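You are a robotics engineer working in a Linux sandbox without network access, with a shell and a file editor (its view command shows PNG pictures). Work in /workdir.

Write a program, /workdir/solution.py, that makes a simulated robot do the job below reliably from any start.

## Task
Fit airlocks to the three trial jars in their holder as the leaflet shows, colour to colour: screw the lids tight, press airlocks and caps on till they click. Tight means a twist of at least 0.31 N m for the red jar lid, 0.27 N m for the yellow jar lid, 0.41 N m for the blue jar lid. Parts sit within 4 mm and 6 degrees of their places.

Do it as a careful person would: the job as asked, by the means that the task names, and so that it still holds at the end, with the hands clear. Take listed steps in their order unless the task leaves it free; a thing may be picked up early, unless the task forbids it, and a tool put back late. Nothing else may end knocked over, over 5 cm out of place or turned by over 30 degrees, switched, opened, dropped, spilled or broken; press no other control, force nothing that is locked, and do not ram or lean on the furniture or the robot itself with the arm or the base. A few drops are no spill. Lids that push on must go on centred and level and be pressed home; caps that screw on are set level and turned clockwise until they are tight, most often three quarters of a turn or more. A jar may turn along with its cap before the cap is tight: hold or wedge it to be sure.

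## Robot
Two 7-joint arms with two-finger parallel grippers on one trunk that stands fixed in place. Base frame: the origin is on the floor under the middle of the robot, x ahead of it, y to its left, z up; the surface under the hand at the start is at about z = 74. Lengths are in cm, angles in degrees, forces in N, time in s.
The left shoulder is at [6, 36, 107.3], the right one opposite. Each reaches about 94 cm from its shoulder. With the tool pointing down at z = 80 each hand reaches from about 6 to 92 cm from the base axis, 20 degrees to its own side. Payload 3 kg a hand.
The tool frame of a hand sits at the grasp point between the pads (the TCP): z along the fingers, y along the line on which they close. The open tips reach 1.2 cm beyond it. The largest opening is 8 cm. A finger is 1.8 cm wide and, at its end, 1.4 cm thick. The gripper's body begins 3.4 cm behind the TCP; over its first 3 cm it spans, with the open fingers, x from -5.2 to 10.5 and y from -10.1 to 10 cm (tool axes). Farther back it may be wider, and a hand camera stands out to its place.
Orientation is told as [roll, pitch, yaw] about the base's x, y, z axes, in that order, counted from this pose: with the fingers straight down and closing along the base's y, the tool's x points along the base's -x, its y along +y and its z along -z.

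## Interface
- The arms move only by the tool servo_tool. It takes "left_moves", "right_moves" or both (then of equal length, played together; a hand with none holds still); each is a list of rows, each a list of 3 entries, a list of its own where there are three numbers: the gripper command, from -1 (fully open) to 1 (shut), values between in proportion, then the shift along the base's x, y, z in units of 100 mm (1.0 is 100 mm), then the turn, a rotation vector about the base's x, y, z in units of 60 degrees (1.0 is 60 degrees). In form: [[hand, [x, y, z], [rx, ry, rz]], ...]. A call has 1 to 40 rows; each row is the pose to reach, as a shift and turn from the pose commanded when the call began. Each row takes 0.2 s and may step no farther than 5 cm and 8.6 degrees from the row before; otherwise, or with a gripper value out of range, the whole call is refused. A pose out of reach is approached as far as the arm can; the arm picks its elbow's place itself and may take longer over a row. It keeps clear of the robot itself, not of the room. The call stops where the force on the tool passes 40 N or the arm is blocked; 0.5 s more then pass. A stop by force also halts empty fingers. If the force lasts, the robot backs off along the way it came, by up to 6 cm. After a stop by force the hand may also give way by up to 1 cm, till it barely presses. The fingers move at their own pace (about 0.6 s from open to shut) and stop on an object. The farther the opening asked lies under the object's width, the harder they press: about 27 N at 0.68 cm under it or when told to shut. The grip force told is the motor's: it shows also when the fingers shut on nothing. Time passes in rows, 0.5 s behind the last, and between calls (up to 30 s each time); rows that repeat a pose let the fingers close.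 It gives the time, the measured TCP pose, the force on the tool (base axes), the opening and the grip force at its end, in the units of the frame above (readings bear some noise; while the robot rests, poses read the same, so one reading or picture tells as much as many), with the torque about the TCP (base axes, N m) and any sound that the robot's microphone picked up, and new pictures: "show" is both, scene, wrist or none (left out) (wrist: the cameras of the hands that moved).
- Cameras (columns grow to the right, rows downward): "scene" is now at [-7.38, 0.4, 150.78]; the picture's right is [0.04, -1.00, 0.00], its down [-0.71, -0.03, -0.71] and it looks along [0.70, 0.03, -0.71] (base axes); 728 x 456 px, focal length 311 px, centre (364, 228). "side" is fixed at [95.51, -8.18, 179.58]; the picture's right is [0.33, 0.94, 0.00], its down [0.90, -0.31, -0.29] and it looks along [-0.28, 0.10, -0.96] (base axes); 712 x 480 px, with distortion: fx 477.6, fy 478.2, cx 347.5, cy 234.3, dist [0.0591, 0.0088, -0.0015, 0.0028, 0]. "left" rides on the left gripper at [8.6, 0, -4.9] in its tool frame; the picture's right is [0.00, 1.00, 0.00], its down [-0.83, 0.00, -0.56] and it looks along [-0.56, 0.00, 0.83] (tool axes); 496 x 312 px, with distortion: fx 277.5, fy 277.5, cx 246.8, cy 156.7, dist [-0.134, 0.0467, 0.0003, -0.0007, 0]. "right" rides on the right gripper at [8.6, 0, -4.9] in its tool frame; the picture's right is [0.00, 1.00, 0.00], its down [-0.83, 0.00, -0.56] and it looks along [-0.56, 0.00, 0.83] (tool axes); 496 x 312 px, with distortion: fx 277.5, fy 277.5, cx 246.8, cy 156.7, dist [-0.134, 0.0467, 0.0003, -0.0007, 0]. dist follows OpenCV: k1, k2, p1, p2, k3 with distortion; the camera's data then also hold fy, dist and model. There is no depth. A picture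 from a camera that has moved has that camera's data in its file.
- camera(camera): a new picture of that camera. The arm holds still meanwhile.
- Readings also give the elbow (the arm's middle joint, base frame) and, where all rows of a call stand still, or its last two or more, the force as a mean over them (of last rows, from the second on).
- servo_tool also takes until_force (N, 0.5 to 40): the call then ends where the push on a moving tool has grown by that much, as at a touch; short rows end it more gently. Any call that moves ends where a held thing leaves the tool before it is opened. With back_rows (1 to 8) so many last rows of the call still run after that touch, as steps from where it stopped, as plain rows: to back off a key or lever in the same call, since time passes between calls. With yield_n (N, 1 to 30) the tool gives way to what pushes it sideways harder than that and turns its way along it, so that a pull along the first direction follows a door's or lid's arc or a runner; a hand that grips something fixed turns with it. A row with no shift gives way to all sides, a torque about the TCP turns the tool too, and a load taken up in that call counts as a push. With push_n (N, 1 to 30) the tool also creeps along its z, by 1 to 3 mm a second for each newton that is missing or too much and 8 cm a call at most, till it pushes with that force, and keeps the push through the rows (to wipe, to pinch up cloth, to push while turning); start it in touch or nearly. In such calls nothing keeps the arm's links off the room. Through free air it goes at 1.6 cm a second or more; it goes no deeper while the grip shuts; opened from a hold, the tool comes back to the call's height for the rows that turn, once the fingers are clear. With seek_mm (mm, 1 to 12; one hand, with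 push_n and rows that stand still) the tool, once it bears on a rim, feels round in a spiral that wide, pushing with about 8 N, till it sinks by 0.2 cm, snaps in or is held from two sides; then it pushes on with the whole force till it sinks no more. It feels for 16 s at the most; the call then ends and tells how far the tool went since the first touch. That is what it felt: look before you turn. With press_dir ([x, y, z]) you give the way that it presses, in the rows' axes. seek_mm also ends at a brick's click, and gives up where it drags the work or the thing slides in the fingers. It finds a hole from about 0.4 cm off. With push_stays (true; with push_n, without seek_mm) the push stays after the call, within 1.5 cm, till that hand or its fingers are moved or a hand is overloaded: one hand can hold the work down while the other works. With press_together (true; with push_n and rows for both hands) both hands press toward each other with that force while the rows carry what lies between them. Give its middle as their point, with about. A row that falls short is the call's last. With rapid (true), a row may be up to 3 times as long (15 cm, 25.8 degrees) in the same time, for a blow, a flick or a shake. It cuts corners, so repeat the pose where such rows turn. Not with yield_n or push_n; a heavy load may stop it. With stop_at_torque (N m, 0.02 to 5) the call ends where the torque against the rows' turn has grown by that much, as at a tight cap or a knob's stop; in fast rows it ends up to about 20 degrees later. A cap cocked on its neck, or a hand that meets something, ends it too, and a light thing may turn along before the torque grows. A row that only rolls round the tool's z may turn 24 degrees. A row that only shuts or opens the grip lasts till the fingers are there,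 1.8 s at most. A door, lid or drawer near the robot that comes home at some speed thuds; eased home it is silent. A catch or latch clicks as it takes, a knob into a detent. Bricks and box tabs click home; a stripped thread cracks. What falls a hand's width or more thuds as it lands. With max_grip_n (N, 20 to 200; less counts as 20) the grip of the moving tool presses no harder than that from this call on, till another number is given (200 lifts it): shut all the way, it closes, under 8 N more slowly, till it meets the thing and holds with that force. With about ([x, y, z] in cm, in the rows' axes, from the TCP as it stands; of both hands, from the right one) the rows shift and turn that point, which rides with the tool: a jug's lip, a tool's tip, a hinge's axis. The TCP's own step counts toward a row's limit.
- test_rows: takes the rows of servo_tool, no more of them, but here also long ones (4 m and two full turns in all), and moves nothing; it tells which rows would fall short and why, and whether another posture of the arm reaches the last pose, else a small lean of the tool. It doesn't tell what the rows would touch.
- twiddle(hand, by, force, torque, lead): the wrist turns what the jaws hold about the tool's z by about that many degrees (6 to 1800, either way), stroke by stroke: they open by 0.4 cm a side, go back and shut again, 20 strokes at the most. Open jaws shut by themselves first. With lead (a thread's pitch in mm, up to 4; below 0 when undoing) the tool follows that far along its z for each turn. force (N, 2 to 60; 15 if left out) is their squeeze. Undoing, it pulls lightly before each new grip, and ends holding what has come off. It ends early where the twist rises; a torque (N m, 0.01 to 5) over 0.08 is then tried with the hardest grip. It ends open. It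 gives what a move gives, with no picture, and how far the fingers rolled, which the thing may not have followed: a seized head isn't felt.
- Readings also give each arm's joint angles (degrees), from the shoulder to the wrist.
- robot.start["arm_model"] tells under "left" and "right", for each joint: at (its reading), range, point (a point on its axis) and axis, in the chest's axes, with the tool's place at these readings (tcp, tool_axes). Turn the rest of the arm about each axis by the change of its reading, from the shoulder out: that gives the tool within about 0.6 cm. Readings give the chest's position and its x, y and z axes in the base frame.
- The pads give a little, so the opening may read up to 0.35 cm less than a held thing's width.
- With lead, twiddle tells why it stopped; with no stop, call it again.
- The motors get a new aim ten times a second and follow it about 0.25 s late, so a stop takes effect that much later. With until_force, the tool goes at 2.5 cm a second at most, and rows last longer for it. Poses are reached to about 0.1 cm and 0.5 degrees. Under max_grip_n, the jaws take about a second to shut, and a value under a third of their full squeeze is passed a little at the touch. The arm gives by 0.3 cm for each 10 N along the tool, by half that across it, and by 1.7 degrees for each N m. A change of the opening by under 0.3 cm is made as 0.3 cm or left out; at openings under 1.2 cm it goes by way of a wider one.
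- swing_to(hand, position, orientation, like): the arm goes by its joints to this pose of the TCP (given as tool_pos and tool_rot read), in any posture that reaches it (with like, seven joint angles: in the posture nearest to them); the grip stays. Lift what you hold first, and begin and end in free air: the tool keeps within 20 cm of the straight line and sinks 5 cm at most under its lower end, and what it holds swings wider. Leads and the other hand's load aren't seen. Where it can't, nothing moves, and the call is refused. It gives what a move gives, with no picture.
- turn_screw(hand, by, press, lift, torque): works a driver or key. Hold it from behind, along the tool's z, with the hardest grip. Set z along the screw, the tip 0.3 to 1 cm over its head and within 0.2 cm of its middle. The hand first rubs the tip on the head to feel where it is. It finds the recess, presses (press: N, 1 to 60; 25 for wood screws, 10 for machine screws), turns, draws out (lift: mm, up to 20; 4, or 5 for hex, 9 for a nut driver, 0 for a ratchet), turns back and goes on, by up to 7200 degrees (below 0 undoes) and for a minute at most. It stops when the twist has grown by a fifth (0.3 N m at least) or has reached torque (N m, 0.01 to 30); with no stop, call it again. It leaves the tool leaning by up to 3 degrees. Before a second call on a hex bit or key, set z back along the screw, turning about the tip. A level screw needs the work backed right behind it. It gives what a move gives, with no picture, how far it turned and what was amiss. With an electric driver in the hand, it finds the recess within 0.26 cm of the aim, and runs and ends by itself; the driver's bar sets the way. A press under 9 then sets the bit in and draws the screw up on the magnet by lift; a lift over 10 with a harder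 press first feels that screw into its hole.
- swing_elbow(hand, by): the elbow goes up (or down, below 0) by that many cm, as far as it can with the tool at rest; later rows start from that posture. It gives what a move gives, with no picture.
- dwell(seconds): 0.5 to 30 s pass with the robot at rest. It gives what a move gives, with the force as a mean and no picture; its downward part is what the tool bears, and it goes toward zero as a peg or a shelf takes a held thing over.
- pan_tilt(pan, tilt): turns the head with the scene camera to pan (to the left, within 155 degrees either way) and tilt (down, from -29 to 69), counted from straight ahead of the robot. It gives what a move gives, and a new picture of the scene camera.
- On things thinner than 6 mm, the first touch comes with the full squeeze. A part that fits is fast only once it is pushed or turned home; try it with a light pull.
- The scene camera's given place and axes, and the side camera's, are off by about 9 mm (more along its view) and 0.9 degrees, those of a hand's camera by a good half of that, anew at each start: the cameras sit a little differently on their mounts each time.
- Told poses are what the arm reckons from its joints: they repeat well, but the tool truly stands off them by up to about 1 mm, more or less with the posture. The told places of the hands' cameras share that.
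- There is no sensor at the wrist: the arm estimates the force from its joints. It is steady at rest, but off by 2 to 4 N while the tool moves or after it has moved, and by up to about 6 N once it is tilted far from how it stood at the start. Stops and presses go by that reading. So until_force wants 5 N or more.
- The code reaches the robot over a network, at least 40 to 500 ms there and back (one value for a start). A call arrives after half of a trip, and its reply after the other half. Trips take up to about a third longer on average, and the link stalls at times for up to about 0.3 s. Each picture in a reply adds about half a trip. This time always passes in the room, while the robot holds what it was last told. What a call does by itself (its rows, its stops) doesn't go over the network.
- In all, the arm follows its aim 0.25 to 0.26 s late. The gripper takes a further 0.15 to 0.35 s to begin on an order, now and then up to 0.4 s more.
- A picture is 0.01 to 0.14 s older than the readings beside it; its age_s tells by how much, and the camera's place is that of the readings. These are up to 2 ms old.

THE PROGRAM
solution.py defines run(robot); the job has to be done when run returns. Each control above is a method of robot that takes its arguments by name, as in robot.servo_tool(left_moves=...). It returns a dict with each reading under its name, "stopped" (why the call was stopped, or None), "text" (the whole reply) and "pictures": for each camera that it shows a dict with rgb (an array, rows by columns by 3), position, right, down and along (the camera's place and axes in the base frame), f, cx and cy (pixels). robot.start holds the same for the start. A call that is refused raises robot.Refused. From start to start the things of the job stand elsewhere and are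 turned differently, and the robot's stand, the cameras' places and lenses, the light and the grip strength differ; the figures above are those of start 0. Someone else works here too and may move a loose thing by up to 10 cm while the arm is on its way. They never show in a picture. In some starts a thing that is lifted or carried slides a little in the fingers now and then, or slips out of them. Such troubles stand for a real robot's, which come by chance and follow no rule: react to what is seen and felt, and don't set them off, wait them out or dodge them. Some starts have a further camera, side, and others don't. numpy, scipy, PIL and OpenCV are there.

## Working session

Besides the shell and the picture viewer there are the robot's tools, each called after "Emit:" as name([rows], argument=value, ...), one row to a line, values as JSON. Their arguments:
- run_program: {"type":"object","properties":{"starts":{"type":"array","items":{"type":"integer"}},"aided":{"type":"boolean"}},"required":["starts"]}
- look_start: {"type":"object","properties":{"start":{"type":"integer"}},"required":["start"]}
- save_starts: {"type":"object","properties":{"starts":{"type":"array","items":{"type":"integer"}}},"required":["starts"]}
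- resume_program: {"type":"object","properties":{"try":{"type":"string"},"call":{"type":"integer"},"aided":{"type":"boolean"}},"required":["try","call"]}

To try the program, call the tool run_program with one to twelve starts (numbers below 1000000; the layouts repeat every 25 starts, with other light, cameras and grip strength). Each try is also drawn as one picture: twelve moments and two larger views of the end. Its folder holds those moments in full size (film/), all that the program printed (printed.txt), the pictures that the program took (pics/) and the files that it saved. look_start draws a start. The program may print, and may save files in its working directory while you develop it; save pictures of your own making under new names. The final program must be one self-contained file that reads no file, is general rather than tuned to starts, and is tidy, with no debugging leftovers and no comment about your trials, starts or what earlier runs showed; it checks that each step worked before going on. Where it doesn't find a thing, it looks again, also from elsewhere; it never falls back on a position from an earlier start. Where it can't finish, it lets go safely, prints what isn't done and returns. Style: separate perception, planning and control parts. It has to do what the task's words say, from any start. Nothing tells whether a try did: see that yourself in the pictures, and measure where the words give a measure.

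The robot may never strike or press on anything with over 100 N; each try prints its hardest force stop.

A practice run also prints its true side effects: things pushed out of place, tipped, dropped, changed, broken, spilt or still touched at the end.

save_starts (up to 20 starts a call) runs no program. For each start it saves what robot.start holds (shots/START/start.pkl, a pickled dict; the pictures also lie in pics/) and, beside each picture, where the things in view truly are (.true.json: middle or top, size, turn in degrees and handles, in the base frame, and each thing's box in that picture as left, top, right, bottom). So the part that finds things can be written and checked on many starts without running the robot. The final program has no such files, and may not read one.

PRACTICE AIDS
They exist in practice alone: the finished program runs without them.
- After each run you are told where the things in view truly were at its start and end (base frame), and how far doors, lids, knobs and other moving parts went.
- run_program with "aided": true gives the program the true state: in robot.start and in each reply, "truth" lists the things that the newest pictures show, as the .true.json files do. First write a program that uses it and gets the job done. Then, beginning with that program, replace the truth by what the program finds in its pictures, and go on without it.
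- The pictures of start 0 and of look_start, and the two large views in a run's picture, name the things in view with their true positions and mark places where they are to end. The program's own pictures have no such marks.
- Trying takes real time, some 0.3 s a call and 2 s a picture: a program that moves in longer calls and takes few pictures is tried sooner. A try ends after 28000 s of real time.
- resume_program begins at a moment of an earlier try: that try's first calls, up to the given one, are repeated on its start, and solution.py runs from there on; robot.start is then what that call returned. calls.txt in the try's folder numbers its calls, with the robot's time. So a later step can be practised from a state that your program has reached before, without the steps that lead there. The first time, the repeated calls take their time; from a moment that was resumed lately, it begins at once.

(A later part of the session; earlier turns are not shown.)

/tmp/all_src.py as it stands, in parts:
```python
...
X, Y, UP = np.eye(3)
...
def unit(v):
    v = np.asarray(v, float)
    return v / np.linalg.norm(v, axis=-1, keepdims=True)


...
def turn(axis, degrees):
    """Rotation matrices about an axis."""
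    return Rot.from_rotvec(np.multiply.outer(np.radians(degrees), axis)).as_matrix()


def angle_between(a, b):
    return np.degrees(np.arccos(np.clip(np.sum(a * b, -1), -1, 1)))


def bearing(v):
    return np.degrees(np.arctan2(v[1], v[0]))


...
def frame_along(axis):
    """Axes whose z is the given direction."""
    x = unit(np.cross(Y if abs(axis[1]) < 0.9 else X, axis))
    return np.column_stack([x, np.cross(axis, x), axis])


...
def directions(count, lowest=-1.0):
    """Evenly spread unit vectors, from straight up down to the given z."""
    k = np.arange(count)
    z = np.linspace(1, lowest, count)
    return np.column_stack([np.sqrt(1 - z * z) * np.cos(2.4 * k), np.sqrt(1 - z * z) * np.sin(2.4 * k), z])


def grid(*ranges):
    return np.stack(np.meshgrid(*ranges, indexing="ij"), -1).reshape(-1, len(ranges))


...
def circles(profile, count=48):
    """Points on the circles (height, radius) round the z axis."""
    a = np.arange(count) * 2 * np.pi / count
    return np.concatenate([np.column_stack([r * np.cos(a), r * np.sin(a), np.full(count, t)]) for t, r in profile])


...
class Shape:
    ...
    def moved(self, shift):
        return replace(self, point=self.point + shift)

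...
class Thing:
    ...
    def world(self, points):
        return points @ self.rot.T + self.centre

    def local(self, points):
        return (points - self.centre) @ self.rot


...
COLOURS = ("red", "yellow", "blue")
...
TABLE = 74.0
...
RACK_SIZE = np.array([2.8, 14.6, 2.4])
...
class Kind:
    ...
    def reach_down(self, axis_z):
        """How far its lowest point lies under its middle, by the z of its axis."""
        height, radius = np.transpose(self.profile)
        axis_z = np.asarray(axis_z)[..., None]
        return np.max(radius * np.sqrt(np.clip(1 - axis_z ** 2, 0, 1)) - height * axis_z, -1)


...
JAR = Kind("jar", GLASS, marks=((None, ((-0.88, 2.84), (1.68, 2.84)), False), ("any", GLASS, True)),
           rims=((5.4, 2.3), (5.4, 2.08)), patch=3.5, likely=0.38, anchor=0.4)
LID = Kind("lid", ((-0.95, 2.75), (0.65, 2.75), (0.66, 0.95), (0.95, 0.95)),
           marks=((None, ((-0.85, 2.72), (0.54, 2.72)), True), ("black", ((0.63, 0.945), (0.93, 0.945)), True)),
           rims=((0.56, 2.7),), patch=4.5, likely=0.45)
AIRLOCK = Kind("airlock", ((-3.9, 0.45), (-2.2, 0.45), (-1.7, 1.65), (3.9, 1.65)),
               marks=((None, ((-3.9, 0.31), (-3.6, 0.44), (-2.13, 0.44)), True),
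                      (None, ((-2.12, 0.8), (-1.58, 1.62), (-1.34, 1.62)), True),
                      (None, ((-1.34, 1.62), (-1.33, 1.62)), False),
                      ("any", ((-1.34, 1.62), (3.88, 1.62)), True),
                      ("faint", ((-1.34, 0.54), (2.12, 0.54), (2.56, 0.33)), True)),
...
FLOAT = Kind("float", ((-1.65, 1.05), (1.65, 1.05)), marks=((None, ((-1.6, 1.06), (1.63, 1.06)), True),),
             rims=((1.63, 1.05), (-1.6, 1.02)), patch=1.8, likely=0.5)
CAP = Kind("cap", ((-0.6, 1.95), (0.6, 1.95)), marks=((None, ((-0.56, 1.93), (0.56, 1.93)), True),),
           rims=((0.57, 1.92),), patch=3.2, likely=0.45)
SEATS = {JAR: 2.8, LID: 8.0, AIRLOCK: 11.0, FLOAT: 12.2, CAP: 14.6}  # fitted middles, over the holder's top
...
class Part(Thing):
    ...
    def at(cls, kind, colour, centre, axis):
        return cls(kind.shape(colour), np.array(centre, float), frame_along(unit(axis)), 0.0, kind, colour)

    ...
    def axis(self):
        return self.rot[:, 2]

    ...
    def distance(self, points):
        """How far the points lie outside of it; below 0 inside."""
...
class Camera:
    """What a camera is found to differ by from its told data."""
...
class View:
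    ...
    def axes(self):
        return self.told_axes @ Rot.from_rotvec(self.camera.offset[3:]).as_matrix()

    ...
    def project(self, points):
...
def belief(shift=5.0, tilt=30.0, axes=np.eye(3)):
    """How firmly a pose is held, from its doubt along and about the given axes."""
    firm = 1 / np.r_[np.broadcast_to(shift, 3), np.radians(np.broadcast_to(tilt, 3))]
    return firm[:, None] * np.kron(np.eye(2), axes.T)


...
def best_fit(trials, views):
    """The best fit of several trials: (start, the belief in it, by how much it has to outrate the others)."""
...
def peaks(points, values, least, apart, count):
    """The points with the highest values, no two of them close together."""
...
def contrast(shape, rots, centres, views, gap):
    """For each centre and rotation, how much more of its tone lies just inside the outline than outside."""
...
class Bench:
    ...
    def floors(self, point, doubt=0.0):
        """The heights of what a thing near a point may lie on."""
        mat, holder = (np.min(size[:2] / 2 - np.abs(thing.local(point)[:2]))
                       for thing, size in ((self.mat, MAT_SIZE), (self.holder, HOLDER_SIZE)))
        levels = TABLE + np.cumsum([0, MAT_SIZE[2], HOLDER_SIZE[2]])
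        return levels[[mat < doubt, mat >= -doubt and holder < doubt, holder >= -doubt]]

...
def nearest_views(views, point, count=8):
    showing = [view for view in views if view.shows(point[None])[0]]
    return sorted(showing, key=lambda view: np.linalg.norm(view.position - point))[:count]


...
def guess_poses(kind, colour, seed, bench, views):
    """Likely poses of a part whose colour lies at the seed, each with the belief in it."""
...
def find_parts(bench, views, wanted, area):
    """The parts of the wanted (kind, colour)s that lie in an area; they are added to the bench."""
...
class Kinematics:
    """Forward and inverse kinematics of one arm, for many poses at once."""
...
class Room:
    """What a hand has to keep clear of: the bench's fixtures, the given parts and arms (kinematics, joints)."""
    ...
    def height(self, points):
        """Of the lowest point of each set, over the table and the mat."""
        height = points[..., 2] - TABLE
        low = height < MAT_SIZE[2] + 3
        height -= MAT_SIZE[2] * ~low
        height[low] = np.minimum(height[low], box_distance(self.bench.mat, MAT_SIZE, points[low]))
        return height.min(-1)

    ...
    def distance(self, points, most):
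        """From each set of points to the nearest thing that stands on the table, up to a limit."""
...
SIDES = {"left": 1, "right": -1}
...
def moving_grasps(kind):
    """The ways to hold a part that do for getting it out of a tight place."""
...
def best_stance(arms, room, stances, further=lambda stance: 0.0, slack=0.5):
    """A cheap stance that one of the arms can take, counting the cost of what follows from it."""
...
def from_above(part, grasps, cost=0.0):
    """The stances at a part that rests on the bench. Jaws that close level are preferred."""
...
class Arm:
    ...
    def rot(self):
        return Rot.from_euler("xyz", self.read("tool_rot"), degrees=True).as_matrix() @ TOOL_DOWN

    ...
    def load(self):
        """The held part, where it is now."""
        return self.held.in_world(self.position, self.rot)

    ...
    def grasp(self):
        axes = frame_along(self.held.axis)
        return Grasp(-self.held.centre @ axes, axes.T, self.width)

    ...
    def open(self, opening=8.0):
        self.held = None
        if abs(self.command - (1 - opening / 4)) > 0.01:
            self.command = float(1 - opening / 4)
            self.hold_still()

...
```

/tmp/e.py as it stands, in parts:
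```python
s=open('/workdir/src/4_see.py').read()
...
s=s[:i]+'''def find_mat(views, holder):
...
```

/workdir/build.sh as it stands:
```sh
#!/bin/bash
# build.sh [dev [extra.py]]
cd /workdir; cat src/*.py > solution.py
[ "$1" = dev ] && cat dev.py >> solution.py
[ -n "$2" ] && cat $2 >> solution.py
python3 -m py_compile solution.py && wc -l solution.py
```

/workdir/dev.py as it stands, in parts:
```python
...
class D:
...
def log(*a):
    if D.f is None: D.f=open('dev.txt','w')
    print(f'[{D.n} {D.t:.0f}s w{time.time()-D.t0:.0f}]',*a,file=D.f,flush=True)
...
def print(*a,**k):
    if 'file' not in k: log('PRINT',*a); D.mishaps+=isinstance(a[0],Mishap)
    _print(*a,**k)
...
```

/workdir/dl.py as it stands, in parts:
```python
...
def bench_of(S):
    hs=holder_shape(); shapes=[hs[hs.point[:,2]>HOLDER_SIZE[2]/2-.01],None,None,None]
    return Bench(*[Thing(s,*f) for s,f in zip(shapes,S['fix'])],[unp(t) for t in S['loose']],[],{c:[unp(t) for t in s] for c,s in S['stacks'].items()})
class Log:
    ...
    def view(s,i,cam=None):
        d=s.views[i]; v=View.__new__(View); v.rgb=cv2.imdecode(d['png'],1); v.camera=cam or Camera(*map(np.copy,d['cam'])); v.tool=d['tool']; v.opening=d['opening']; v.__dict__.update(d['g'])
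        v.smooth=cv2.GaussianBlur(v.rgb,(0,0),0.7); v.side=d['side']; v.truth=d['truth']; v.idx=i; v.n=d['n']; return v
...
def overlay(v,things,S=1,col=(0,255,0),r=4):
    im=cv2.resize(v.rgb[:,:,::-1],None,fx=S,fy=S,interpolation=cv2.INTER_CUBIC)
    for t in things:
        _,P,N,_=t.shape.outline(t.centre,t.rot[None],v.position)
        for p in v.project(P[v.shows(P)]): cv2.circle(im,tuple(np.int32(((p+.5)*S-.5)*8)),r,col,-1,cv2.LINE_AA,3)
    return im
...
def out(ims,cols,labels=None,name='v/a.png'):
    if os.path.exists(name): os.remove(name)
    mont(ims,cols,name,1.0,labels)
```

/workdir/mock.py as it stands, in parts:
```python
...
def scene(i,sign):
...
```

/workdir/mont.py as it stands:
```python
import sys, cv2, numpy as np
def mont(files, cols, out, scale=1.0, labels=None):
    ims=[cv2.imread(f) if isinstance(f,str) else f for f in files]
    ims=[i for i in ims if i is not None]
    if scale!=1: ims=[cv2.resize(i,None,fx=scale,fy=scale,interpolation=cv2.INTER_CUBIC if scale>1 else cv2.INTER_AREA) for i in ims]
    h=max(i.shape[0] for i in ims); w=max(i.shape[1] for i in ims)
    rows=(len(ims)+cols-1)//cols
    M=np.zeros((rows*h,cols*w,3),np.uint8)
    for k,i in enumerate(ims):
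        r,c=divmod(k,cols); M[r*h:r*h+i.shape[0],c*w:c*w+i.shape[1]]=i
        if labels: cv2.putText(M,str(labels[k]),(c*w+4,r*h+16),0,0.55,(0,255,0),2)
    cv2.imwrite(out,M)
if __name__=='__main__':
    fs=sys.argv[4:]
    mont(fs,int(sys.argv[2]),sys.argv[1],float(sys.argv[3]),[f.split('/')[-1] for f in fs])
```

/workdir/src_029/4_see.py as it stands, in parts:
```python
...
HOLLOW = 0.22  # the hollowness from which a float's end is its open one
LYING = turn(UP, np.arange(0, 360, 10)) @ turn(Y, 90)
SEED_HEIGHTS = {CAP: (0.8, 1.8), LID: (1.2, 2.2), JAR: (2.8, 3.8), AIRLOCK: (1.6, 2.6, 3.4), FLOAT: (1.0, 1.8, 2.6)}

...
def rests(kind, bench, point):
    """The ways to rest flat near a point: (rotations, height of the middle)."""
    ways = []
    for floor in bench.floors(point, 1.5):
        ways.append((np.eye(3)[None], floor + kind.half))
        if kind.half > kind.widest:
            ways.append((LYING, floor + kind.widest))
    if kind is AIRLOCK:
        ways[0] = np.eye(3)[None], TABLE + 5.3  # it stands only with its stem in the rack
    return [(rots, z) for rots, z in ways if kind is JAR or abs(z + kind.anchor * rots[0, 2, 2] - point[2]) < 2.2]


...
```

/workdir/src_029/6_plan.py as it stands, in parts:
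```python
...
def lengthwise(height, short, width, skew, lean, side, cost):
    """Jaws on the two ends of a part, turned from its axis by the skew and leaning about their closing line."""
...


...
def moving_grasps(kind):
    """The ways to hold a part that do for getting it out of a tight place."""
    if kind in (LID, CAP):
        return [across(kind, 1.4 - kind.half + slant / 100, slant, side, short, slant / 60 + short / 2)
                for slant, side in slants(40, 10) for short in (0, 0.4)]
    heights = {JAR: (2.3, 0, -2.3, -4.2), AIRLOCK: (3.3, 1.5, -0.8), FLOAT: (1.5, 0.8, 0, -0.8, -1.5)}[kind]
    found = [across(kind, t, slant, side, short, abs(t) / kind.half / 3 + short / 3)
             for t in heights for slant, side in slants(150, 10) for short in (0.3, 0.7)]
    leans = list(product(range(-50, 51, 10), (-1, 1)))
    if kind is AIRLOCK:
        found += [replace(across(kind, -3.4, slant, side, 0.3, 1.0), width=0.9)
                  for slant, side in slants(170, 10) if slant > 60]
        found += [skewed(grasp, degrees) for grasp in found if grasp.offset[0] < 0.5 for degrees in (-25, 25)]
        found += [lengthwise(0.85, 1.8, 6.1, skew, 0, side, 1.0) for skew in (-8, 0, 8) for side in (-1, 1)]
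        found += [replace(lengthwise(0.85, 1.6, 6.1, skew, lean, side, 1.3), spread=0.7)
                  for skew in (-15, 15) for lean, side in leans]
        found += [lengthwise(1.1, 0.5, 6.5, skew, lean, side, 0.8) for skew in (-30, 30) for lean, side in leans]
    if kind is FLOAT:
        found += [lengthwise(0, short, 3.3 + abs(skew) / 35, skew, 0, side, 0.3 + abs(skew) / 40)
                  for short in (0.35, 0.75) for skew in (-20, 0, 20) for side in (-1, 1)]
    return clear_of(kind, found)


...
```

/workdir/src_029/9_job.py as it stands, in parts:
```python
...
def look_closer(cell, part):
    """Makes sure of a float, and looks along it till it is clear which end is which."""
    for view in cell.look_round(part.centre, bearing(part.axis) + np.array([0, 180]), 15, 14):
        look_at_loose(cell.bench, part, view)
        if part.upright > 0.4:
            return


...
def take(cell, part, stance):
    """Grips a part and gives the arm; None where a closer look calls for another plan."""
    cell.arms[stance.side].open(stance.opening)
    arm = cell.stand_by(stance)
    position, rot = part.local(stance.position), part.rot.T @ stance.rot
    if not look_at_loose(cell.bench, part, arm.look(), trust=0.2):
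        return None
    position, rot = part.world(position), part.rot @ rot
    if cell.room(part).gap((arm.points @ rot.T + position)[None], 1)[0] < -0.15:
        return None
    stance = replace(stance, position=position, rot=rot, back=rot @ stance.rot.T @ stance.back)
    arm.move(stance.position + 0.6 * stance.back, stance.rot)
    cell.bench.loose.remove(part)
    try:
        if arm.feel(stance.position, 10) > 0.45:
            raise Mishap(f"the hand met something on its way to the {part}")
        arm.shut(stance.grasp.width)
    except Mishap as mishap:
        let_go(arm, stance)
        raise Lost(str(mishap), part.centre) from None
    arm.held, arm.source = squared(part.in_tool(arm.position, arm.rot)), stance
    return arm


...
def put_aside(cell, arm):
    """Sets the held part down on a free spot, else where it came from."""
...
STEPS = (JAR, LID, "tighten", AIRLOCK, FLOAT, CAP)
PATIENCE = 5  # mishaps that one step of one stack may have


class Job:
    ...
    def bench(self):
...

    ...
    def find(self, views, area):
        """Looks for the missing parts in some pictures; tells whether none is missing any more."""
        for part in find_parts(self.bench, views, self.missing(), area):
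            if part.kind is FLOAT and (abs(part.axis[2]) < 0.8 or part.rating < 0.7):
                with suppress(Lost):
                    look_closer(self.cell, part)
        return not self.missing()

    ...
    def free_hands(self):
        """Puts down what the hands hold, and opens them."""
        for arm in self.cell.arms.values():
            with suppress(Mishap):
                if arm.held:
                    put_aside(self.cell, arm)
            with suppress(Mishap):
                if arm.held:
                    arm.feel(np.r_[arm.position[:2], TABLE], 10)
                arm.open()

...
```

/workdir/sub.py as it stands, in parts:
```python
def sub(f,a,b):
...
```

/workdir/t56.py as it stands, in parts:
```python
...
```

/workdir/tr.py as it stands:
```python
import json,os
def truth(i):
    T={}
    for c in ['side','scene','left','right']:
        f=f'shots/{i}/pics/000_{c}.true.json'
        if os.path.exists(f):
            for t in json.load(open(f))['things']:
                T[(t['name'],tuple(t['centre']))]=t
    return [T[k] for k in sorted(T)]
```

```bash
cd /workdir; export OMP_NUM_THREADS=1; cat > t57.py <<'EOF'
from dl import *
import time
L=Log('029_start245'); S=L.states[0]; B=bench_of(S); V=[L.view(i) for i in range(18)]
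P=np.array([68.7,-23.7,78.2]); W=nearest_views(V,P)
for seed in np.array([[70.59,-23.59,75.6],[69.39,-21.79,77.4],[67.59,-23.59,77.4]]):
    for g,firm in guess_poses(AIRLOCK,'red',seed,B,W):
        if firm[2,2]>10: continue
        o=[]
        for _ in range(3):
            g=best_fit([(g,firm,0)],W); o.append(f'{g.rating:.2f} {g.axis.round(1)}')
        print(seed,*o)
    shape=AIRLOCK.shape('red',.7).moved(1.9*UP); axes=directions(240,-.45); rots=np.array([frame_along(a) for a in axes]); centres=seed+grid(*[[-.6,0,.6]]*3)
    lowest = centres[:, 2:] +1.9 * axes[:, 2] - AIRLOCK.reach_down(axes[:, 2]); floors=B.floors(seed,5.9)
    c=contrast(shape,rots,centres,W,.3); s=c-0.15*np.abs(lowest-np.clip(lowest,floors[0],floors[-1]))
    k=np.argmax(axes@unit([-.68,.08,.73])); print('floors',floors,'true axis score',s[:,k].max(),c[:,k].max(),'best',s.max(),[(a.round(1).tolist()) for a in peaks(axes,s.max(0),-1,.6,6)])
EOF
python3 t57.py
```

```text
[ 70.59 -23.59  75.6 ] 0.43 [-0.9  0.3  0.5] 0.44 [-0.8  0.3  0.5] 0.44 [-0.8  0.3  0.5]
[ 70.59 -23.59  75.6 ] 0.40 [-0.5 -0.6  0.6] 0.39 [-0.5 -0.6  0.6] 0.40 [-0.5 -0.6  0.6]
[ 70.59 -23.59  75.6 ] 0.28 [0.3 0.9 0.4] 0.27 [0.2 0.9 0.5] 0.25 [0.  0.8 0.6]
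floors [75.] true axis score 0.179418092912278 0.2761151252957115 best 0.1992170694673218 [[-0.9, 0.2, 0.5], [-0.7, -0.6, 0.5], [0.3, 0.9, 0.4], [0.5, -0.7, 0.5], [-0.4, 0.8, 0.5], [0.7, 0.4, 0.5]]
[ 69.39 -21.79  77.4 ] 0.40 [-1.  -0.2  0. ] 0.37 [-1.   0.   0.1] 0.44 [-1.   0.2  0.2]
[ 69.39 -21.79  77.4 ] 0.45 [-0.4 -0.2  0.9] 0.47 [-0.5 -0.1  0.8] 0.50 [-0.6  0.   0.8]
[ 69.39 -21.79  77.4 ] 0.38 [-0.5 -0.8  0.4] 0.40 [-0.5 -0.7  0.5] 0.40 [-0.5 -0.7  0.5]
floors [75.] true axis score 0.17323161209065485 0.20494271709946943 best 0.2039552420867883 [[-0.9, -0.3, -0.0], [-0.4, -0.6, 0.8], [-0.5, -0.9, -0.1], [-0.6, 0.3, 0.7], [0.2, -1.0, -0.0], [-0.8, 0.5, -0.0]]
[ 67.59 -23.59  77.4 ] 0.43 [-0.6  0.3  0.8] 0.50 [-0.6  0.1  0.8] 0.54 [-0.6  0.1  0.8]
[ 67.59 -23.59  77.4 ] 0.34 [ 0.9  0.5 -0.1] 0.33 [ 0.9  0.5 -0. ] 0.33 [ 0.9  0.5 -0. ]
[ 67.59 -23.59  77.4 ] 0.35 [-0.3  0.9 -0.3] 0.35 [-0.3  0.9 -0.3] 0.35 [-0.3  0.9 -0.3]
floors [75.] true axis score 0.16078306515557947 0.17494966789457353 best 0.19745864523624043 [[-0.4, 0.5, 0.8], [0.9, 0.4, -0.3], [-0.3, 0.9, -0.2], [-0.5, -0.2, 0.8], [0.5, -0.4, 0.8], [0.9, -0.5, -0.2]]
```

```bash
cd /workdir; export OMP_NUM_THREADS=1; cat > t57.py <<'EOF'
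from dl import *
L=Log('029_start245'); V=[L.view(i) for i in range(18)]
P=np.array([68.7,-23.7,78.2]); W=nearest_views(V,P)
for tl in (35,45,55):
    p=best_fit([(Part.at(AIRLOCK,'red',P,turn(Y,-tl)@UP),belief(.02,15),0)],W); print(tl,p.rating,p.centre,p.axis,p.centre[2]-AIRLOCK.reach_down(p.axis[2]))
    g=p
    for _ in range(3):
        g=best_fit([(g,belief(1,15),0)],W); print('   ',g.rating,g.centre,g.axis,g.centre[2]-AIRLOCK.reach_down(g.axis[2]))
ims=[]
for v in nearest_views(V,P,6):
    im=overlay(v,[g],3); u=np.int32(v.project(P[None])[0]*3); im=cv2.copyMakeBorder(im,200,200,200,200,0); ims.append(im[u[1]+20:u[1]+380,u[0]:u[0]+400])
out(ims,3)
EOF
python3 t57.py; python3 -c "
from tr import truth
print([t for t in truth(20) if t['name']=='red airlock'])"
```

```text
35 0.4353736586365373 [ 68.7 -23.7  78.2] [-0.71  0.06  0.7 ] 75.13994162110187
    0.49999181969821826 [ 68.72 -23.68  77.41] [-0.63  0.06  0.77] 74.10020136514794
    0.5423603390561138 [ 68.67 -23.62  77.3 ] [-0.66  0.07  0.75] 74.0750355626588
    0.5480987643270749 [ 68.63 -23.6   77.27] [-0.65  0.08  0.76] 74.03293024758119
45 0.4267090583728001 [ 68.7  -23.7   78.19] [-0.71  0.06  0.7 ] 75.14389017012022
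    0.5063755930448893 [ 68.71 -23.7   77.48] [-0.63  0.05  0.78] 74.16761798212445
    0.5424682622937291 [ 68.69 -23.63  77.31] [-0.65  0.07  0.75] 74.07142529553337
    0.5496887394330181 [ 68.65 -23.61  77.28] [-0.65  0.07  0.75] 74.04533859214855
55 0.4320729714217945 [ 68.69 -23.7   78.19] [-0.75  0.08  0.66] 75.28272976685598
    0.5103267002812775 [ 68.69 -23.71  77.44] [-0.67  0.09  0.74] 74.24762132054528
    0.5449315885043341 [ 68.64 -23.61  77.28] [-0.65  0.08  0.75] 74.04121883343917
    0.5443656527464636 [ 68.63 -23.6   77.27] [-0.65  0.07  0.76] 74.02327025737067
[{'name': 'red airlock', 'centre': [68.7, -23.7, 78.2], 'size': [3.3, 3.3, 7.8], 'yaw': -139.0, 'tilt': 41, 'foot_top_z': [73.7, 82.6], 'box': [199, 131, 228, 164]}]
```

```bash
cd /workdir; export OMP_NUM_THREADS=1; cat > t58.py <<'EOF'
from mock import *
rows={}
for i in range(25):
    B=scene(i,1); h=B.holder.centre
    print(i,h[:2],'leaflet',B.leaflet.centre[:2]-h[:2],'A:',*[f"({(p.centre-h)[0]:.0f},{(p.centre-h)[1]:.0f},z{p.centre[2]:.1f},h{bearing(p.axis):.0f},t{angle_between(p.axis,UP):.0f})" for p in B.loose if p.kind is AIRLOCK],'F:',*[f"({(p.centre-h)[0]:.0f},{(p.centre-h)[1]:.0f}{'L' if abs(p.axis[2])<.8 else ''})" for p in B.loose if p.kind is FLOAT])
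EOF
python3 t58.py; grep -h "fixtures" runs/02[6-9]*/dev.txt | sed -E 's/.*array\(\[ *([-0-9.]+), +([-0-9.]+) *, +10.*/\1 \2/' | awk '{printf "%.0f,%.0f\n",$1,$2}' | sort | uniq -c | tr '\n' ' '
```

```text
0 [64.  6.] leaflet [30.   0.2] A: (19,-1,z76.3,h0,t61) (14,-25,z79.3,h0,t0) (30,-32,z75.7,h85,t90) F: (8,-29) (13,-37L) (20,-17L)
1 [64. 11.] leaflet [30.  0.] A: (20,4,z75.9,h-120,t80) (28,-29,z75.7,h-85,t90) (13,-42,z75.7,h-175,t90) F: (5,-36L) (7,-28) (11,2)
2 [64.  1.] leaflet [30.   0.3] A: (18,-9,z76.6,h-5,t105) (10,-25,z76.7,h-85,t90) (17,-26,z76.6,h80,t90) F: (6,-25) (19,-20) (19,-35L)
3 [59.  6.] leaflet [30.   0.6] A: (21,-17,z75.6,h-85,t90) (17,-26,z76.6,h80,t90) (18,-41,z75.7,h-10,t90) F: (8,-14) (9,-31) (9,-23)
4 [59.  1.] leaflet [30.   0.6] A: (11,-16,z76.6,h-100,t90) (14,-25,z79.3,h0,t0) (14,-40,z75.7,h0,t90) F: (6,-36L) (9,-10) (9,-24)
5 [59. -4.] leaflet [30.  2.] A: (17,-17,z76.6,h-85,t90) (8,-29,z76.6,h175,t90) (26,-42,z75.7,h-135,t90) F: (4,-33L) (5,-25L) (10,2)
6 [64.  1.] leaflet [30.   0.9] A: (16,-16,z76.6,h-35,t90) (5,-29,z76.6,h-55,t90) (28,-35,z75.7,h85,t90) F: (6,-23) (10,-14) (21,-24L)
7 [59.  6.] leaflet [30.   3.7] A: (16,-1,z76.6,h-75,t90) (14,-25,z79.3,h0,t0) (18,-30,z76.6,h-78,t90) F: (6,-25) (8,-29) (20,-17L)
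8 [59.  1.] leaflet [29.6 -0. ] A: (15,-15,z76.6,h175,t90) (17,-24,z76.6,h85,t90) (10,-32,z76.6,h70,t90) F: (6,-31) (14,3) (14,-36L)
9 [59. -4.] leaflet [30.  0.] A: (18,-13,z76.6,h60,t90) (14,-25,z79.3,h0,t0) (12,-41,z75.7,h-10,t90) F: (7,-18) (7,-24) (8,-33)
10 [59.  6.] leaflet [30.   0.1] A: (19,-15,z76.5,h175,t83) (10,-26,z76.6,h100,t90) (14,-31,z79.3,h0,t0) F: (6,-25) (20,-1L) (21,-24L)
11 [59. -4.] leaflet [27.9 -2. ] A: (13,-14,z76.7,h-15,t90) (22,-24,z75.6,h0,t90) (35,-20,z76.0,h55,t90) F: (5,-29) (6,-25) (6,-19)
12 [59. -9.] leaflet [30.   2.7] A: (14,-19,z79.3,h0,t0) (14,-25,z79.3,h0,t0) (14,-31,z79.3,h0,t0) F: (6,-25) (10,-12) (20,-23L)
13 [64. -9.] leaflet [29.5  2. ] A: (20,-18,z75.6,h-90,t90) (14,-25,z79.3,h0,t0) (12,-43,z75.7,h-10,t90) F: (9,-22) (14,-3) (20,-32L)
14 [64.  1.] leaflet [28.9  1.4] A: (11,-19,z76.6,h65,t90) (10,-25,z76.6,h90,t90) (29,-32,z75.7,h70,t90) F: (9,-33) (9,-12) (20,-25L)
15 [64.  1.] leaflet [30.   0.1] A: (15,3,z76.6,h-160,t90) (18,-24,z76.6,h75,t90) (14,-31,z79.3,h0,t0) F: (8,-33) (9,-22) (20,-13L)
16 [59. -4.] leaflet [30.   0.9] A: (13,-5,z76.6,h-155,t90) (14,-25,z79.3,h0,t0) (14,-31,z79.3,h0,t0) F: (6,-32) (9,-23) (12,-16)
17 [59.  1.] leaflet [30.   0.2] A: (21,-20,z75.6,h80,t90) (21,-26,z75.6,h-100,t90) (9,-28,z76.7,h95,t90) F: (6,-25) (6,-38L) (13,-16)
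18 [59.  6.] leaflet [30.   0.1] A: (11,-19,z76.7,h-85,t90) (20,-24,z75.7,h90,t90) (10,-32,z76.6,h-60,t91) F: (6,-31) (6,-25) (10,-5)
19 [59.  6.] leaflet [30.   0.4] A: (20,-10,z75.9,h115,t81) (18,-25,z76.6,h-85,t90) (14,-42,z75.7,h-10,t90) F: (9,-30) (9,-23) (13,3)
20 [59.  1.] leaflet [30.   0.2] A: (7,-18,z76.7,h-90,t90) (10,-25,z78.2,h175,t41) (7,-25,z76.6,h-85,t90) F: (7,-33) (20,-30L) (20,-22L)
21 [69.  1.] leaflet [30. -2.] A: (17,0,z76.6,h-45,t90) (14,-25,z79.3,h0,t0) (14,-31,z79.3,h0,t0) F: (6,-25) (8,-29) (13,-15)
22 [64.  1.] leaflet [30. -3.] A: (9,-14,z76.6,h15,t90) (19,-23,z77.3,h0,t59) (14,-31,z79.3,h0,t0) F: (8,-26) (9,-34) (15,-1)
23 [64. -4.] leaflet [30.  -1.8] A: (14,-13,z76.6,h-45,t90) (14,-25,z79.3,h0,t0) (14,-31,z79.3,h0,t0) F: (7,-24) (7,-31) (9,-12)
24 [59. -9.] leaflet [30.   0.6] A: (14,-15,z76.6,h-5,t90) (22,-31,z75.6,h-90,t90) (11,-32,z76.6,h-85,t90) F: (6,-26) (17,-1) (20,-22L)
      1 0,73       1 0,82       1 28,-2       2 28,1       1 29,-0       1 29,-3       1 29,-4       1 29,1       1 29,2      11 30,-0       3 30,-2      11 30,0       2 30,1       2 30,2       1 31,-2 
```

```bash
cd /workdir; export OMP_NUM_THREADS=1 OPENBLAS_NUM_THREADS=1; cat > t59.py <<'EOF'
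"""dead zones: single parts at resampled places"""
from mock import *
kind={'a':AIRLOCK,'f':FLOAT,'c':CAP,'l':LID,'j':JAR}[sys.argv[1]]; N=int(sys.argv[2]); rng=np.random.default_rng(int(sys.argv[3]))
SC=[scene(i,1) for i in range(25)]; st=pickle.load(open('shots/0/start.pkl','rb')); KK={s:Kinematics(st,s) for s in SIDES}
pool=[(p.centre-B.holder.centre,abs(p.axis[2])<.8) for B in SC for p in B.loose if p.kind is kind and (kind is not AIRLOCK or abs(p.axis[2])<.8)]
n=0; bad=[]; t0=time.time()
while n<N and time.time()-t0<520:
    B=SC[rng.integers(25)]; d,lying=pool[rng.integers(len(pool))]; c=B.holder.centre+d+np.r_[rng.normal(0,2.5,2),0]
    ax=turn(UP,rng.uniform(0,360))@X if lying and kind not in(LID,CAP) else UP
    c[2]=B.floors(c)[0]+kind.reach_down(ax[2]); p=Part.at(kind,'red',c,ax); R=Room(B,[])
    H=p.world(circles([(t,r) for t,r in kind.profile]+[((a[0]+b[0])/2,(a[1]+b[1])/2) for a,b in pairwise(kind.profile)],24))
    if c[2]>79.5+3*(kind is JAR) or R.distance(H[None],1)[0]<-.15 or R.height(H[None])[0]<-.1: continue
    n+=1; s=best_stance(KK,R,from_above(p,moving_grasps(kind)),slack=np.inf)
    if not s: bad.append((B.holder.centre[:2],c-B.holder.centre,bearing(ax),c[2])); print('none',B.holder.centre[:2],'leaflet',(B.leaflet.centre-B.holder.centre)[:2],'at',(c-B.holder.centre)[:2],f'z{c[2]:.1f} h{bearing(ax):.0f}','' if lying else 'up',flush=True)
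print(kind.name,n,'dead',len(bad))
EOF
(python3 t59.py a 200 1 > /tmp/a.txt &) ; python3 t59.py f 250 1; sleep 20; cat /tmp/a.txt
```

```text
none [64.  1.] leaflet [30.   0.9] at [ 20.9 -18.2] z75.0 h147 
none [64.  1.] leaflet [28.9  1.4] at [ 20.5 -22.4] z75.0 h-29 
none [59.  6.] leaflet [30.   0.1] at [ 20.1 -20. ] z75.0 h-142 
none [64.  1.] leaflet [30.   0.1] at [ 20.8 -10.5] z75.0 h-42 
none [64.  1.] leaflet [30. -3.] at [ 17.7 -24.8] z76.0 h142 
float 250 dead 5
none [69.  1.] leaflet [30. -2.] at [ 28.1 -33.4] z75.7 h-117 
none [64.  6.] leaflet [30.   0.2] at [ 35.9 -35.5] z75.7 h-165 
none [69.  1.] leaflet [30. -2.] at [ 30.7 -31.8] z75.7 h-154 
airlock 200 dead 3
```

```bash
cd /workdir; export OMP_NUM_THREADS=1 OPENBLAS_NUM_THREADS=1; python3 - <<'EOF'
from sub import sub
sub('6_plan.py','''        found += [lengthwise(0, short, 3.3 + abs(skew) / 35, skew, 0, side, 0.3 + abs(skew) / 40)
                  for short in (0.35, 0.75) for skew in (-20, 0, 20) for side in (-1, 1)]
''','''        for skew, short, side in product((-50, -35, -20, 0, 20, 35, 50), (0.35, 0.75), (-1, 1)):
            width = 2 * kind.reach_down(np.cos(np.radians(skew)))
            found.append(lengthwise(0, short, width, skew, 0, side, 0.3 + abs(skew) / 40))
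''')
EOF
python3 - <<'EOF'
from mock import *
print([(i,round(bearing(p.axis))) for i in range(25) for B in [scene(i,1)] for p in B.loose if p.kind is FLOAT and abs(p.axis[2])<.8 and (p.centre-B.holder.centre)[0]>18.5])
print(sorted({round(float(g.width),2) for g in moving_grasps(FLOAT)}))
EOF
(python3 t59.py f 500 1 > /tmp/a.txt &) ; python3 t59.py c 300 1; python3 t59.py l 100 1; python3 t59.py j 100 1;  sleep 20; cat /tmp/a.txt
```

```text
[(0, -2), (2, -38), (6, -5), (7, 7), (10, 177), (10, 178), (12, 1), (13, -177), (14, 177), (15, -179), (20, 1), (20, 180), (24, 4)]
[2.1, 3.3, 3.73, 3.82, 3.91]
cap 300 dead 0
lid 100 dead 0
none [64. -9.] leaflet [29.5  2. ] at [32.6 29.2] z76.8 h-81 
Still running in the background as job /tmp/bash_jobs.1000/041e3e9e1064 (pid 12106).
```

```bash
tail -n +5 /tmp/bash_jobs.1000/041e3e9e1064/stdout; sleep 30; echo; cat /tmp/a.txt
```

```text
none [64. -9.] leaflet [29.5  2. ] at [32.6 29.2] z76.8 h-81 
jar 100 dead 1
none [64.  1.] leaflet [30.   0.9] at [ 20.9 -18.2] z75.0 h147 
none [64.  1.] leaflet [28.9  1.4] at [ 20.5 -22.4] z75.0 h-29 
none [64.  1.] leaflet [30.   0.1] at [ 20.8 -10.5] z75.0 h-42 
none [64.  1.] leaflet [30.   0.3] at [ 19.1 -32.1] z75.0 h-97 
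none [59.  6.] leaflet [30.   3.7] at [ 22.1 -18.4] z75.0 h120 
none [59. -4.] leaflet [30.  0.] at [ 22.7 -23. ] z75.0 h-56 
float 500 dead 6

none [64.  1.] leaflet [30.   0.9] at [ 20.9 -18.2] z75.0 h147 
none [64.  1.] leaflet [28.9  1.4] at [ 20.5 -22.4] z75.0 h-29 
none [64.  1.] leaflet [30.   0.1] at [ 20.8 -10.5] z75.0 h-42 
none [64.  1.] leaflet [30.   0.3] at [ 19.1 -32.1] z75.0 h-97 
none [59.  6.] leaflet [30.   3.7] at [ 22.1 -18.4] z75.0 h120 
none [59. -4.] leaflet [30.  0.] at [ 22.7 -23. ] z75.0 h-56 
float 500 dead 6
```

```bash
cd /workdir; export OMP_NUM_THREADS=1 OPENBLAS_NUM_THREADS=1; python3 - <<'EOF'
from sub import sub
sub('6_plan.py','''        for skew, short, side in product((-50, -35, -20, 0, 20, 35, 50), (0.35, 0.75), (-1, 1)):
            width = 2 * kind.reach_down(np.cos(np.radians(skew)))
            found.append(lengthwise(0, short, width, skew, 0, side, 0.3 + abs(skew) / 40))
''','''        found += [lengthwise(0, short, 3.3 + abs(skew) / 35, skew, 0, side, 0.3 + abs(skew) / 40)
                  for short in (0.35, 0.75) for skew in (-20, 0, 20) for side in (-1, 1)]
        found += [lengthwise(0, 0.6, 3.8, skew, lean, side, 1.0 + abs(skew) / 40)
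                  for skew in (-55, -40, -25, 25, 40, 55) for lean, side in leans]
''')
EOF
cat > t60.py <<'EOF'
from mock import *
st=pickle.load(open('shots/0/start.pkl','rb')); KK={s:Kinematics(st,s) for s in SIDES}
for i,d,h in ((6,(20.9,-18.2),147),(14,(20.5,-22.4),-29),(15,(20.8,-10.5),-42),(2,(19.1,-32.1),-97),(7,(22.1,-18.4),120),(5,(22.7,-23),-56),(22,(17.7,-24.8),142)):
    B=scene(i,1); c=B.holder.centre+np.r_[d,0]; c[2]=B.floors(c)[0]+1.05; p=Part.at(FLOAT,'white',c,turn(UP,h)@X); t=time.time()
    s=best_stance(KK,Room(B,[]),from_above(p,moving_grasps(FLOAT))); print(i,s and (round(s.cost,2),s.grasp.width,s.opening,s.rot[:,2],s.rot[:,1]),round(time.time()-t,1))
EOF
python3 t60.py
```

```text
6 (np.float64(3.09), 3.8, np.float64(5.4), array([ 0.2,  0. , -1. ]), array([-0.,  1.,  0.])) 1.1
14 (np.float64(2.46), 3.8, np.float64(5.4), array([ 0.2,  0.1, -1. ]), array([-0.4,  0.9,  0. ])) 0.8
15 (np.float64(2.74), 3.8, np.float64(5.4), array([ 0.3,  0. , -0.9]), array([-0.1,  1. ,  0. ])) 0.8
2 None 0.9
7 (np.float64(3.07), 3.8, np.float64(4.5), array([ 0.1,  0.2, -1. ]), array([-0.9,  0.3,  0. ])) 0.9
5 (np.float64(1.04), 3.3, np.float64(4.9), array([ 0.1,  0.1, -1. ]), array([-0.6,  0.8,  0. ])) 0.6
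22 (np.float64(2.56), 3.8, np.float64(5.4), array([-0.1,  0.1, -1. ]), array([-0.2,  1. ,  0.1])) 1.1
```

```bash
cd /workdir; export OMP_NUM_THREADS=1 OPENBLAS_NUM_THREADS=1; python3 - <<'EOF'
from sub import sub
sub('4_see.py','''    ways = []
    for floor in bench.floors(point, 1.5):
        ways.append((np.eye(3)[None], floor + kind.half))
        if kind.half > kind.widest:
            ways.append((LYING, floor + kind.widest))
    if kind is AIRLOCK:
        ways[0] = np.eye(3)[None], TABLE + 5.3  # it stands only with its stem in the rack
''','''    floors = bench.floors(point, 1.5)
    ways = [(STANDING, floor + kind.half) for floor in floors if kind is not AIRLOCK]
    ways += [(LYING, floor + kind.widest) for floor in floors if kind.half > kind.widest]
    if kind is AIRLOCK and np.all(np.abs(bench.rack.local(point)[:2]) < RACK_SIZE[:2] / 2 + 2):
        ways.append((STANDING, TABLE + 5.3))  # with its stem in the rack
''')
sub('4_see.py','''LYING = turn(UP, np.arange(0, 360, 10)) @ turn(Y, 90)
''','''STANDING, LYING = np.eye(3)[None], turn(UP, np.arange(0, 360, 10)) @ turn(Y, 90)
''')
sub('9_job.py','''    """Makes sure of a float, and looks along it till it is clear which end is which."""''','''    """Makes sure of a doubtful part. A float is looked at from its ends till it is clear which is which."""''')
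sub('9_job.py','''            if part.kind is FLOAT and (abs(part.axis[2]) < 0.8 or part.rating < 0.7):
''','''            unclear_float = part.kind is FLOAT and (abs(part.axis[2]) < 0.8 or part.rating < 0.7)
            if unclear_float or part.rating < part.kind.likely + 0.1:
''')
sub('9_job.py','''PATIENCE = 5  # mishaps that one step of one stack may have
''','''PATIENCE = 5  # mishaps that one step of one stack may have
TROUBLES = (Mishap, ValueError, IndexError, cv2.error)  # a picture that can't be worked out is a mishap, too
''')
sub('9_job.py','''            with suppress(Mishap):
                if arm.held:
                    put_aside(self.cell, arm)
''','''            with suppress(*TROUBLES):
                if arm.held:
                    put_aside(self.cell, arm)
''')
sub('9_job.py','''            except Mishap as mishap:
                print(mishap)
''','''            except TROUBLES as mishap:
                print(mishap)
''')
sub('/workdir/dev.py',"""log('PRINT',*a); D.mishaps""","""log('PRINT',*a,*([traceback.format_exc()[-900:]] if isinstance(a[0],Exception) and not isinstance(a[0],Mishap) else [])); D.mishaps""")
EOF
cat src/2_view.py; grep -h -E "^      (red|yellow|blue) (lid|cap) r" runs/02[6-9]*/dev.txt | awk '{print $3}' | sort | uniq -c | head -5 | tr '\n' ' '
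```

```text
# ======================================================================== perception: pictures

@dataclass
class Camera:
    """What a camera is found to differ by from its told data."""
    offset: np.ndarray = field(default_factory=lambda: np.zeros(6))  # shift and turn (radians), own axes
    cast: np.ndarray = field(default_factory=lambda: np.zeros(2))


class View:
    """One picture, with the geometry and the colour tones of its pixels."""

    def __init__(self, picture, camera, tool=None, opening=0.0):
        self.rgb, self.camera, self.tool, self.opening = picture["rgb"], camera, tool, opening
        self.told_position = np.array(picture["position"], float)
        self.told_axes = orthonormal(np.array([picture["right"], picture["down"], picture["along"]]).T)
        self.focal = np.array([picture["f"], picture.get("fy", picture["f"])], float)
        self.middle = np.array([picture["cx"], picture["cy"]]) - 0.5
        self.dist = np.array(picture.get("dist", np.zeros(5)), float)
        self.smooth = cv2.GaussianBlur(self.rgb, (0, 0), 0.7)

    @property
    def position(self):
        return self.told_position + self.told_axes @ self.camera.offset[:3]

    @property
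    def axes(self):
        return self.told_axes @ Rot.from_rotvec(self.camera.offset[3:]).as_matrix()

    def from_tool(self):
        """The same picture in the frame of the tool that carries its camera."""
        view, (position, rot) = copy(self), self.tool
        view.told_position, view.told_axes = (self.told_position - position) @ rot, rot.T @ self.told_axes
        view.tool = np.zeros(3), np.eye(3)
        return view

    def depth(self, points):
        return (points - self.position) @ self.axes[:, 2]

    def project(self, points):
        local = (points - self.position) @ self.axes
        x, y = np.moveaxis(np.clip(local[..., :2] / np.maximum(local[..., 2:], 1e-3), -3, 3), -1, 0)
        k1, k2, p1, p2, k3 = self.dist
        r = x * x + y * y
        bend = 1 + r * (k1 + r * (k2 + r * k3))
        return self.middle + self.focal * np.stack([x * bend + 2 * p1 * x * y + p2 * (r + 2 * x * x),
                                                    y * bend + 2 * p2 * x * y + p1 * (r + 2 * y * y)], -1)

    def shows(self, points):
        return self.sample(self.clear, self.project(points)) > 0.5

    def mask(self, hulls):
        """The pixels that the convex hulls of some point sets cover."""
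        image = np.zeros(self.rgb.shape[:2], np.uint8)
        for points in hulls:
            if self.depth(points).min() > 0.5:
                cv2.fillConvexPoly(image, cv2.convexHull(np.int32(self.project(points) + 0.5)), 255)
        return image

    def without(self, hulls):
        """The same picture with the pixels of some things left out."""
        view = copy(self)
        view.tones, view.clear = self.tones, self.clear & ~self.mask(hulls)
        return view

    @cached_property
    def clear(self):
        """The pixels that the hand's own fingers leave free."""
        boxes = finger_boxes(self.opening) if self.tool else ()
        image = 255 - self.mask(corners(*box) @ self.tool[1].T + self.tool[0] for box in boxes)
        image[[0, -1]] = image[:, [0, -1]] = 0
        return cv2.erode(image, np.ones((5, 5), np.uint8))

    @staticmethod
    def sample(image, pixels):
        """Values of a byte image at any array of pixels, from 0 to 1."""
        flat = np.float32(pixels).reshape(-1, 2)
        rows = np.resize(flat, (len(flat) // 1000 + 1, np.clip(len(flat), 1, 1000), 2))
        values = cv2.remap(image, rows, None, cv2.INTER_LINEAR).reshape(-1, *image.shape[2:])[:len(flat)]
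        return values.reshape(*pixels.shape[:-1], *image.shape[2:]) / np.float32(255)

    def chroma(self):
        """Log red over green, log blue over green, and log brightness."""
        red, green, blue = cv2.split(np.log(cv2.GaussianBlur(np.float32(self.rgb), (0, 0), 1.0) + 4))
        return red - green - self.camera.cast[0], blue - green - self.camera.cast[1], (red + green + blue) / 3

    @cached_property
    def tones(self):
        """How much each pixel looks like each tone."""
        u, v, light = self.chroma()
        grey = ramp(np.hypot(u, v + 0.04), 0.3, 0.14)
        light = light - np.log(np.clip(np.percentile(self.smooth[::4, ::4, 1], 70), 80, 140))
        tones = {
            "red": ramp(u - np.abs(v), 0.1, 0.6),
            "yellow": ramp(-v - 2.2 * np.abs(u), 0.12, 0.55) * ramp(u - 0.15 * v, 0.17, 0.24),
            "blue": ramp(v - 0.6 * np.abs(u), 0.06, 0.22),
            "wood": ramp(u, 0.1, 0.2) * ramp(-v - u, -0.05, 0.1) * ramp(-v - 2.2 * u, 0.45, 0.2),
            "white": grey * ramp(light, -0.7, 0.4),
            "mat": grey * ramp(light, 0.0, -0.3),
            "black": ramp(light, -0.4, -1.3) * ramp(np.hypot(u, v), 0.9, 0.5),
        }
        return {name: np.uint8(255 * value) for name, value in tones.items()}


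      2 r0.73       1 r0.74       3 r0.77       2 r0.78       3 r0.79 
```

```bash
cd /workdir; export OMP_NUM_THREADS=1 OPENBLAS_NUM_THREADS=1; cat > t61.py <<'EOF'
from dl import *
import time
for run in sys.argv[1:]:
    L=Log(run); S=L.states[0]; B=bench_of(S); V=[L.view(i) for i in range(18)]; old=B.loose; B.loose=[]
    area=B.holder.world(grid(np.arange(-34,38,.6),np.arange(-66,66,.6),[0]))[:,:2]
    F=find_parts(B,V,[(k,'white' if k is FLOAT else c) for k in SEATS for c in COLOURS],area)
    print(run,len(F),*[f"{p.kind.name[0]}{p.rating:.2f}"+(f"(!{d:.1f})" if (d:=min(np.linalg.norm(p.centre-o.centre) for o in old if o.kind is p.kind))>.4 else '') for p in F])
EOF
(python3 t61.py 029_start245 029_start246 029_start247 > /tmp/a.txt &); python3 t61.py 029_start248 029_start251 029_start253; sleep 10; cat /tmp/a.txt; ./build.sh dev; rm -rf src_x; cp -r src src_030
```

```text
029_start248 12 c0.52 c0.47(!0.9) l0.53(!0.9) l0.51(!0.8) j0.47 j0.46(!0.9) j0.46(!0.6) a0.45 a0.40(!22.2) a0.40(!3.4) f0.64(!39.3) f0.51(!38.3)
029_start251 13 c0.49(!0.9) c0.48(!0.8) l0.69(!1.8) l0.63(!0.5) l0.59(!1.2) j0.58(!0.6) j0.47(!0.7) j0.45(!0.5) a0.48(!1.0) a0.47(!1.2) a0.43(!31.7) f0.61(!1.2) f0.58(!1.1)
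029_start253 13 c0.55(!1.6) c0.55(!1.1) l0.70 l0.59 l0.58 j0.56 j0.49 j0.45 a0.53(!1.3) a0.47(!0.9) a0.47 f0.63(!1.2) f0.62(!1.2)
029_start245 15 c0.61(!0.9) c0.56(!0.5) c0.48 l0.64 l0.54(!0.8) l0.54 j0.62(!0.4) j0.57 j0.57(!1.1) a0.55 a0.49(!0.5) a0.43(!2.9) f0.62(!1.0) f0.54(!0.4) f0.51(!0.6)
029_start246 15 c0.65 c0.59 c0.54 l0.60(!1.4) l0.58(!1.5) l0.51(!0.5) j0.59 j0.54(!0.5) j0.51(!0.6) a0.54 a0.52 a0.46 f0.60 f0.59 f0.53
029_start247 15 c0.73 c0.65 c0.53(!0.8) l0.69 l0.58 l0.57 j0.62 j0.61 j0.61 a0.58 a0.49(!1.2) a0.38(!29.0) f0.65 f0.63 f0.63
2269 solution.py
```

```bash
cd /workdir; export OMP_NUM_THREADS=1 OPENBLAS_NUM_THREADS=1; cat >> dl.py <<'EOF'
def survey_views(L,n=18):
    """first survey's views with the calibrated cameras"""
    C={s:Camera(*map(np.copy,c)) for s,c in L.states[0]['cams'].items()}; return [L.view(i,C[L.views[i]['side']]) for i in range(n)]
EOF
sed -i 's/V=\[L.view(i) for i in range(18)\]/V=survey_views(L)/' t61.py t56.py t57.py
(python3 t61.py 029_start245 029_start246 029_start247 029_start248 > /tmp/a.txt &); python3 t56.py | cut -c1-250; python3 t57.py | head -4; python3 t61.py 029_start251 029_start253; sleep 10; cat /tmp/a.txt
```

```text
35 0.5968966675544072 [ 68.7  -23.69  78.12] [-0.64  0.08  0.76] [ 69.91 -23.85  76.66]
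45 0.6034250992639977 [ 68.7  -23.7   78.11] [-0.64  0.08  0.77] [ 69.92 -23.85  76.66]
55 0.6000302584853551 [ 68.7  -23.69  78.12] [-0.64  0.08  0.76] [ 69.92 -23.85  76.67]
65 0.6018871019234736 [ 68.7  -23.7   78.12] [-0.64  0.08  0.76] [ 69.92 -23.86  76.67]
seed [ 70.59 -23.59  75.6 ] [(0.38, [-1.0, -0.1, 0.0]), (0.3, [-0.0, 0.0, 1.0]), (np.float64(0.35), [-0.9, 0.2, 0.4]), (np.float64(0.27), [-0.3, -0.8, 0.5]), (np.float64(0.22), [0.6, 0.7, 0.4])]
seed [ 69.99 -21.79  77.4 ] [(0.38, [-1.0, -0.2, 0.0]), (0.3, [0.0, 0.0, 1.0]), (np.float64(0.33), [-1.0, -0.1, 0.0]), (np.float64(0.36), [-0.4, -0.3, 0.8]), (0.19, [-0.7, 0.6, -0.2])]
seed [90.94 51.43 75.6 ] 0.4130157014168362
seed [ 68.79 -25.99  77.4 ] [(0.39, [-0.6, 0.8, -0.0]), (np.float64(0.34), [-0.4, 0.5, 0.8]), (0.27, [-0.6, 0.8, 0.2]), (np.float64(0.27), [-0.0, 1.0, 0.1])]
seed [88.54 49.63 77.4 ] 0.32325947360259877
seed [ 69.99 -27.79  75.6 ] [(0.36, [-0.7, 0.7, 0.0]), (0.25, [-0.0, -0.0, 1.0]), (0.26, [-0.3, 0.8, 0.6]), (np.float64(0.24), [-0.4, 0.4, 0.8]), (0.2, [-0.7, 0.4, 0.5])]
seed [81.33 58.62 75.6 ] 0.35364127042182264
seed [80.13 56.82 77.4 ] 0.3717080981040914
12.400766849517822
35 0.5873578196044994 [ 68.69 -23.7   78.18] [-0.64  0.09  0.76] 74.9277590546692
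    0.6030798183166275 [ 68.71 -23.7   78.12] [-0.64  0.08  0.77] 74.84146410309776
    0.6022904474980373 [ 68.7  -23.69  78.11] [-0.64  0.08  0.77] 74.83959379075243
    0.6042963943230271 [ 68.71 -23.7   78.12] [-0.64  0.08  0.76] 74.84304393076802
029_start251 15 c0.92 c0.91 c0.91 l0.90 l0.89 l0.85 j0.72 j0.72 j0.71 a0.70 a0.69 a0.64 f0.91 f0.86 f0.72
029_start253 15 c0.89 c0.85 c0.80 l0.92 l0.90 l0.89 j0.70 j0.69 j0.68 a0.78 a0.73 a0.66 f0.90 f0.88 f0.83
```

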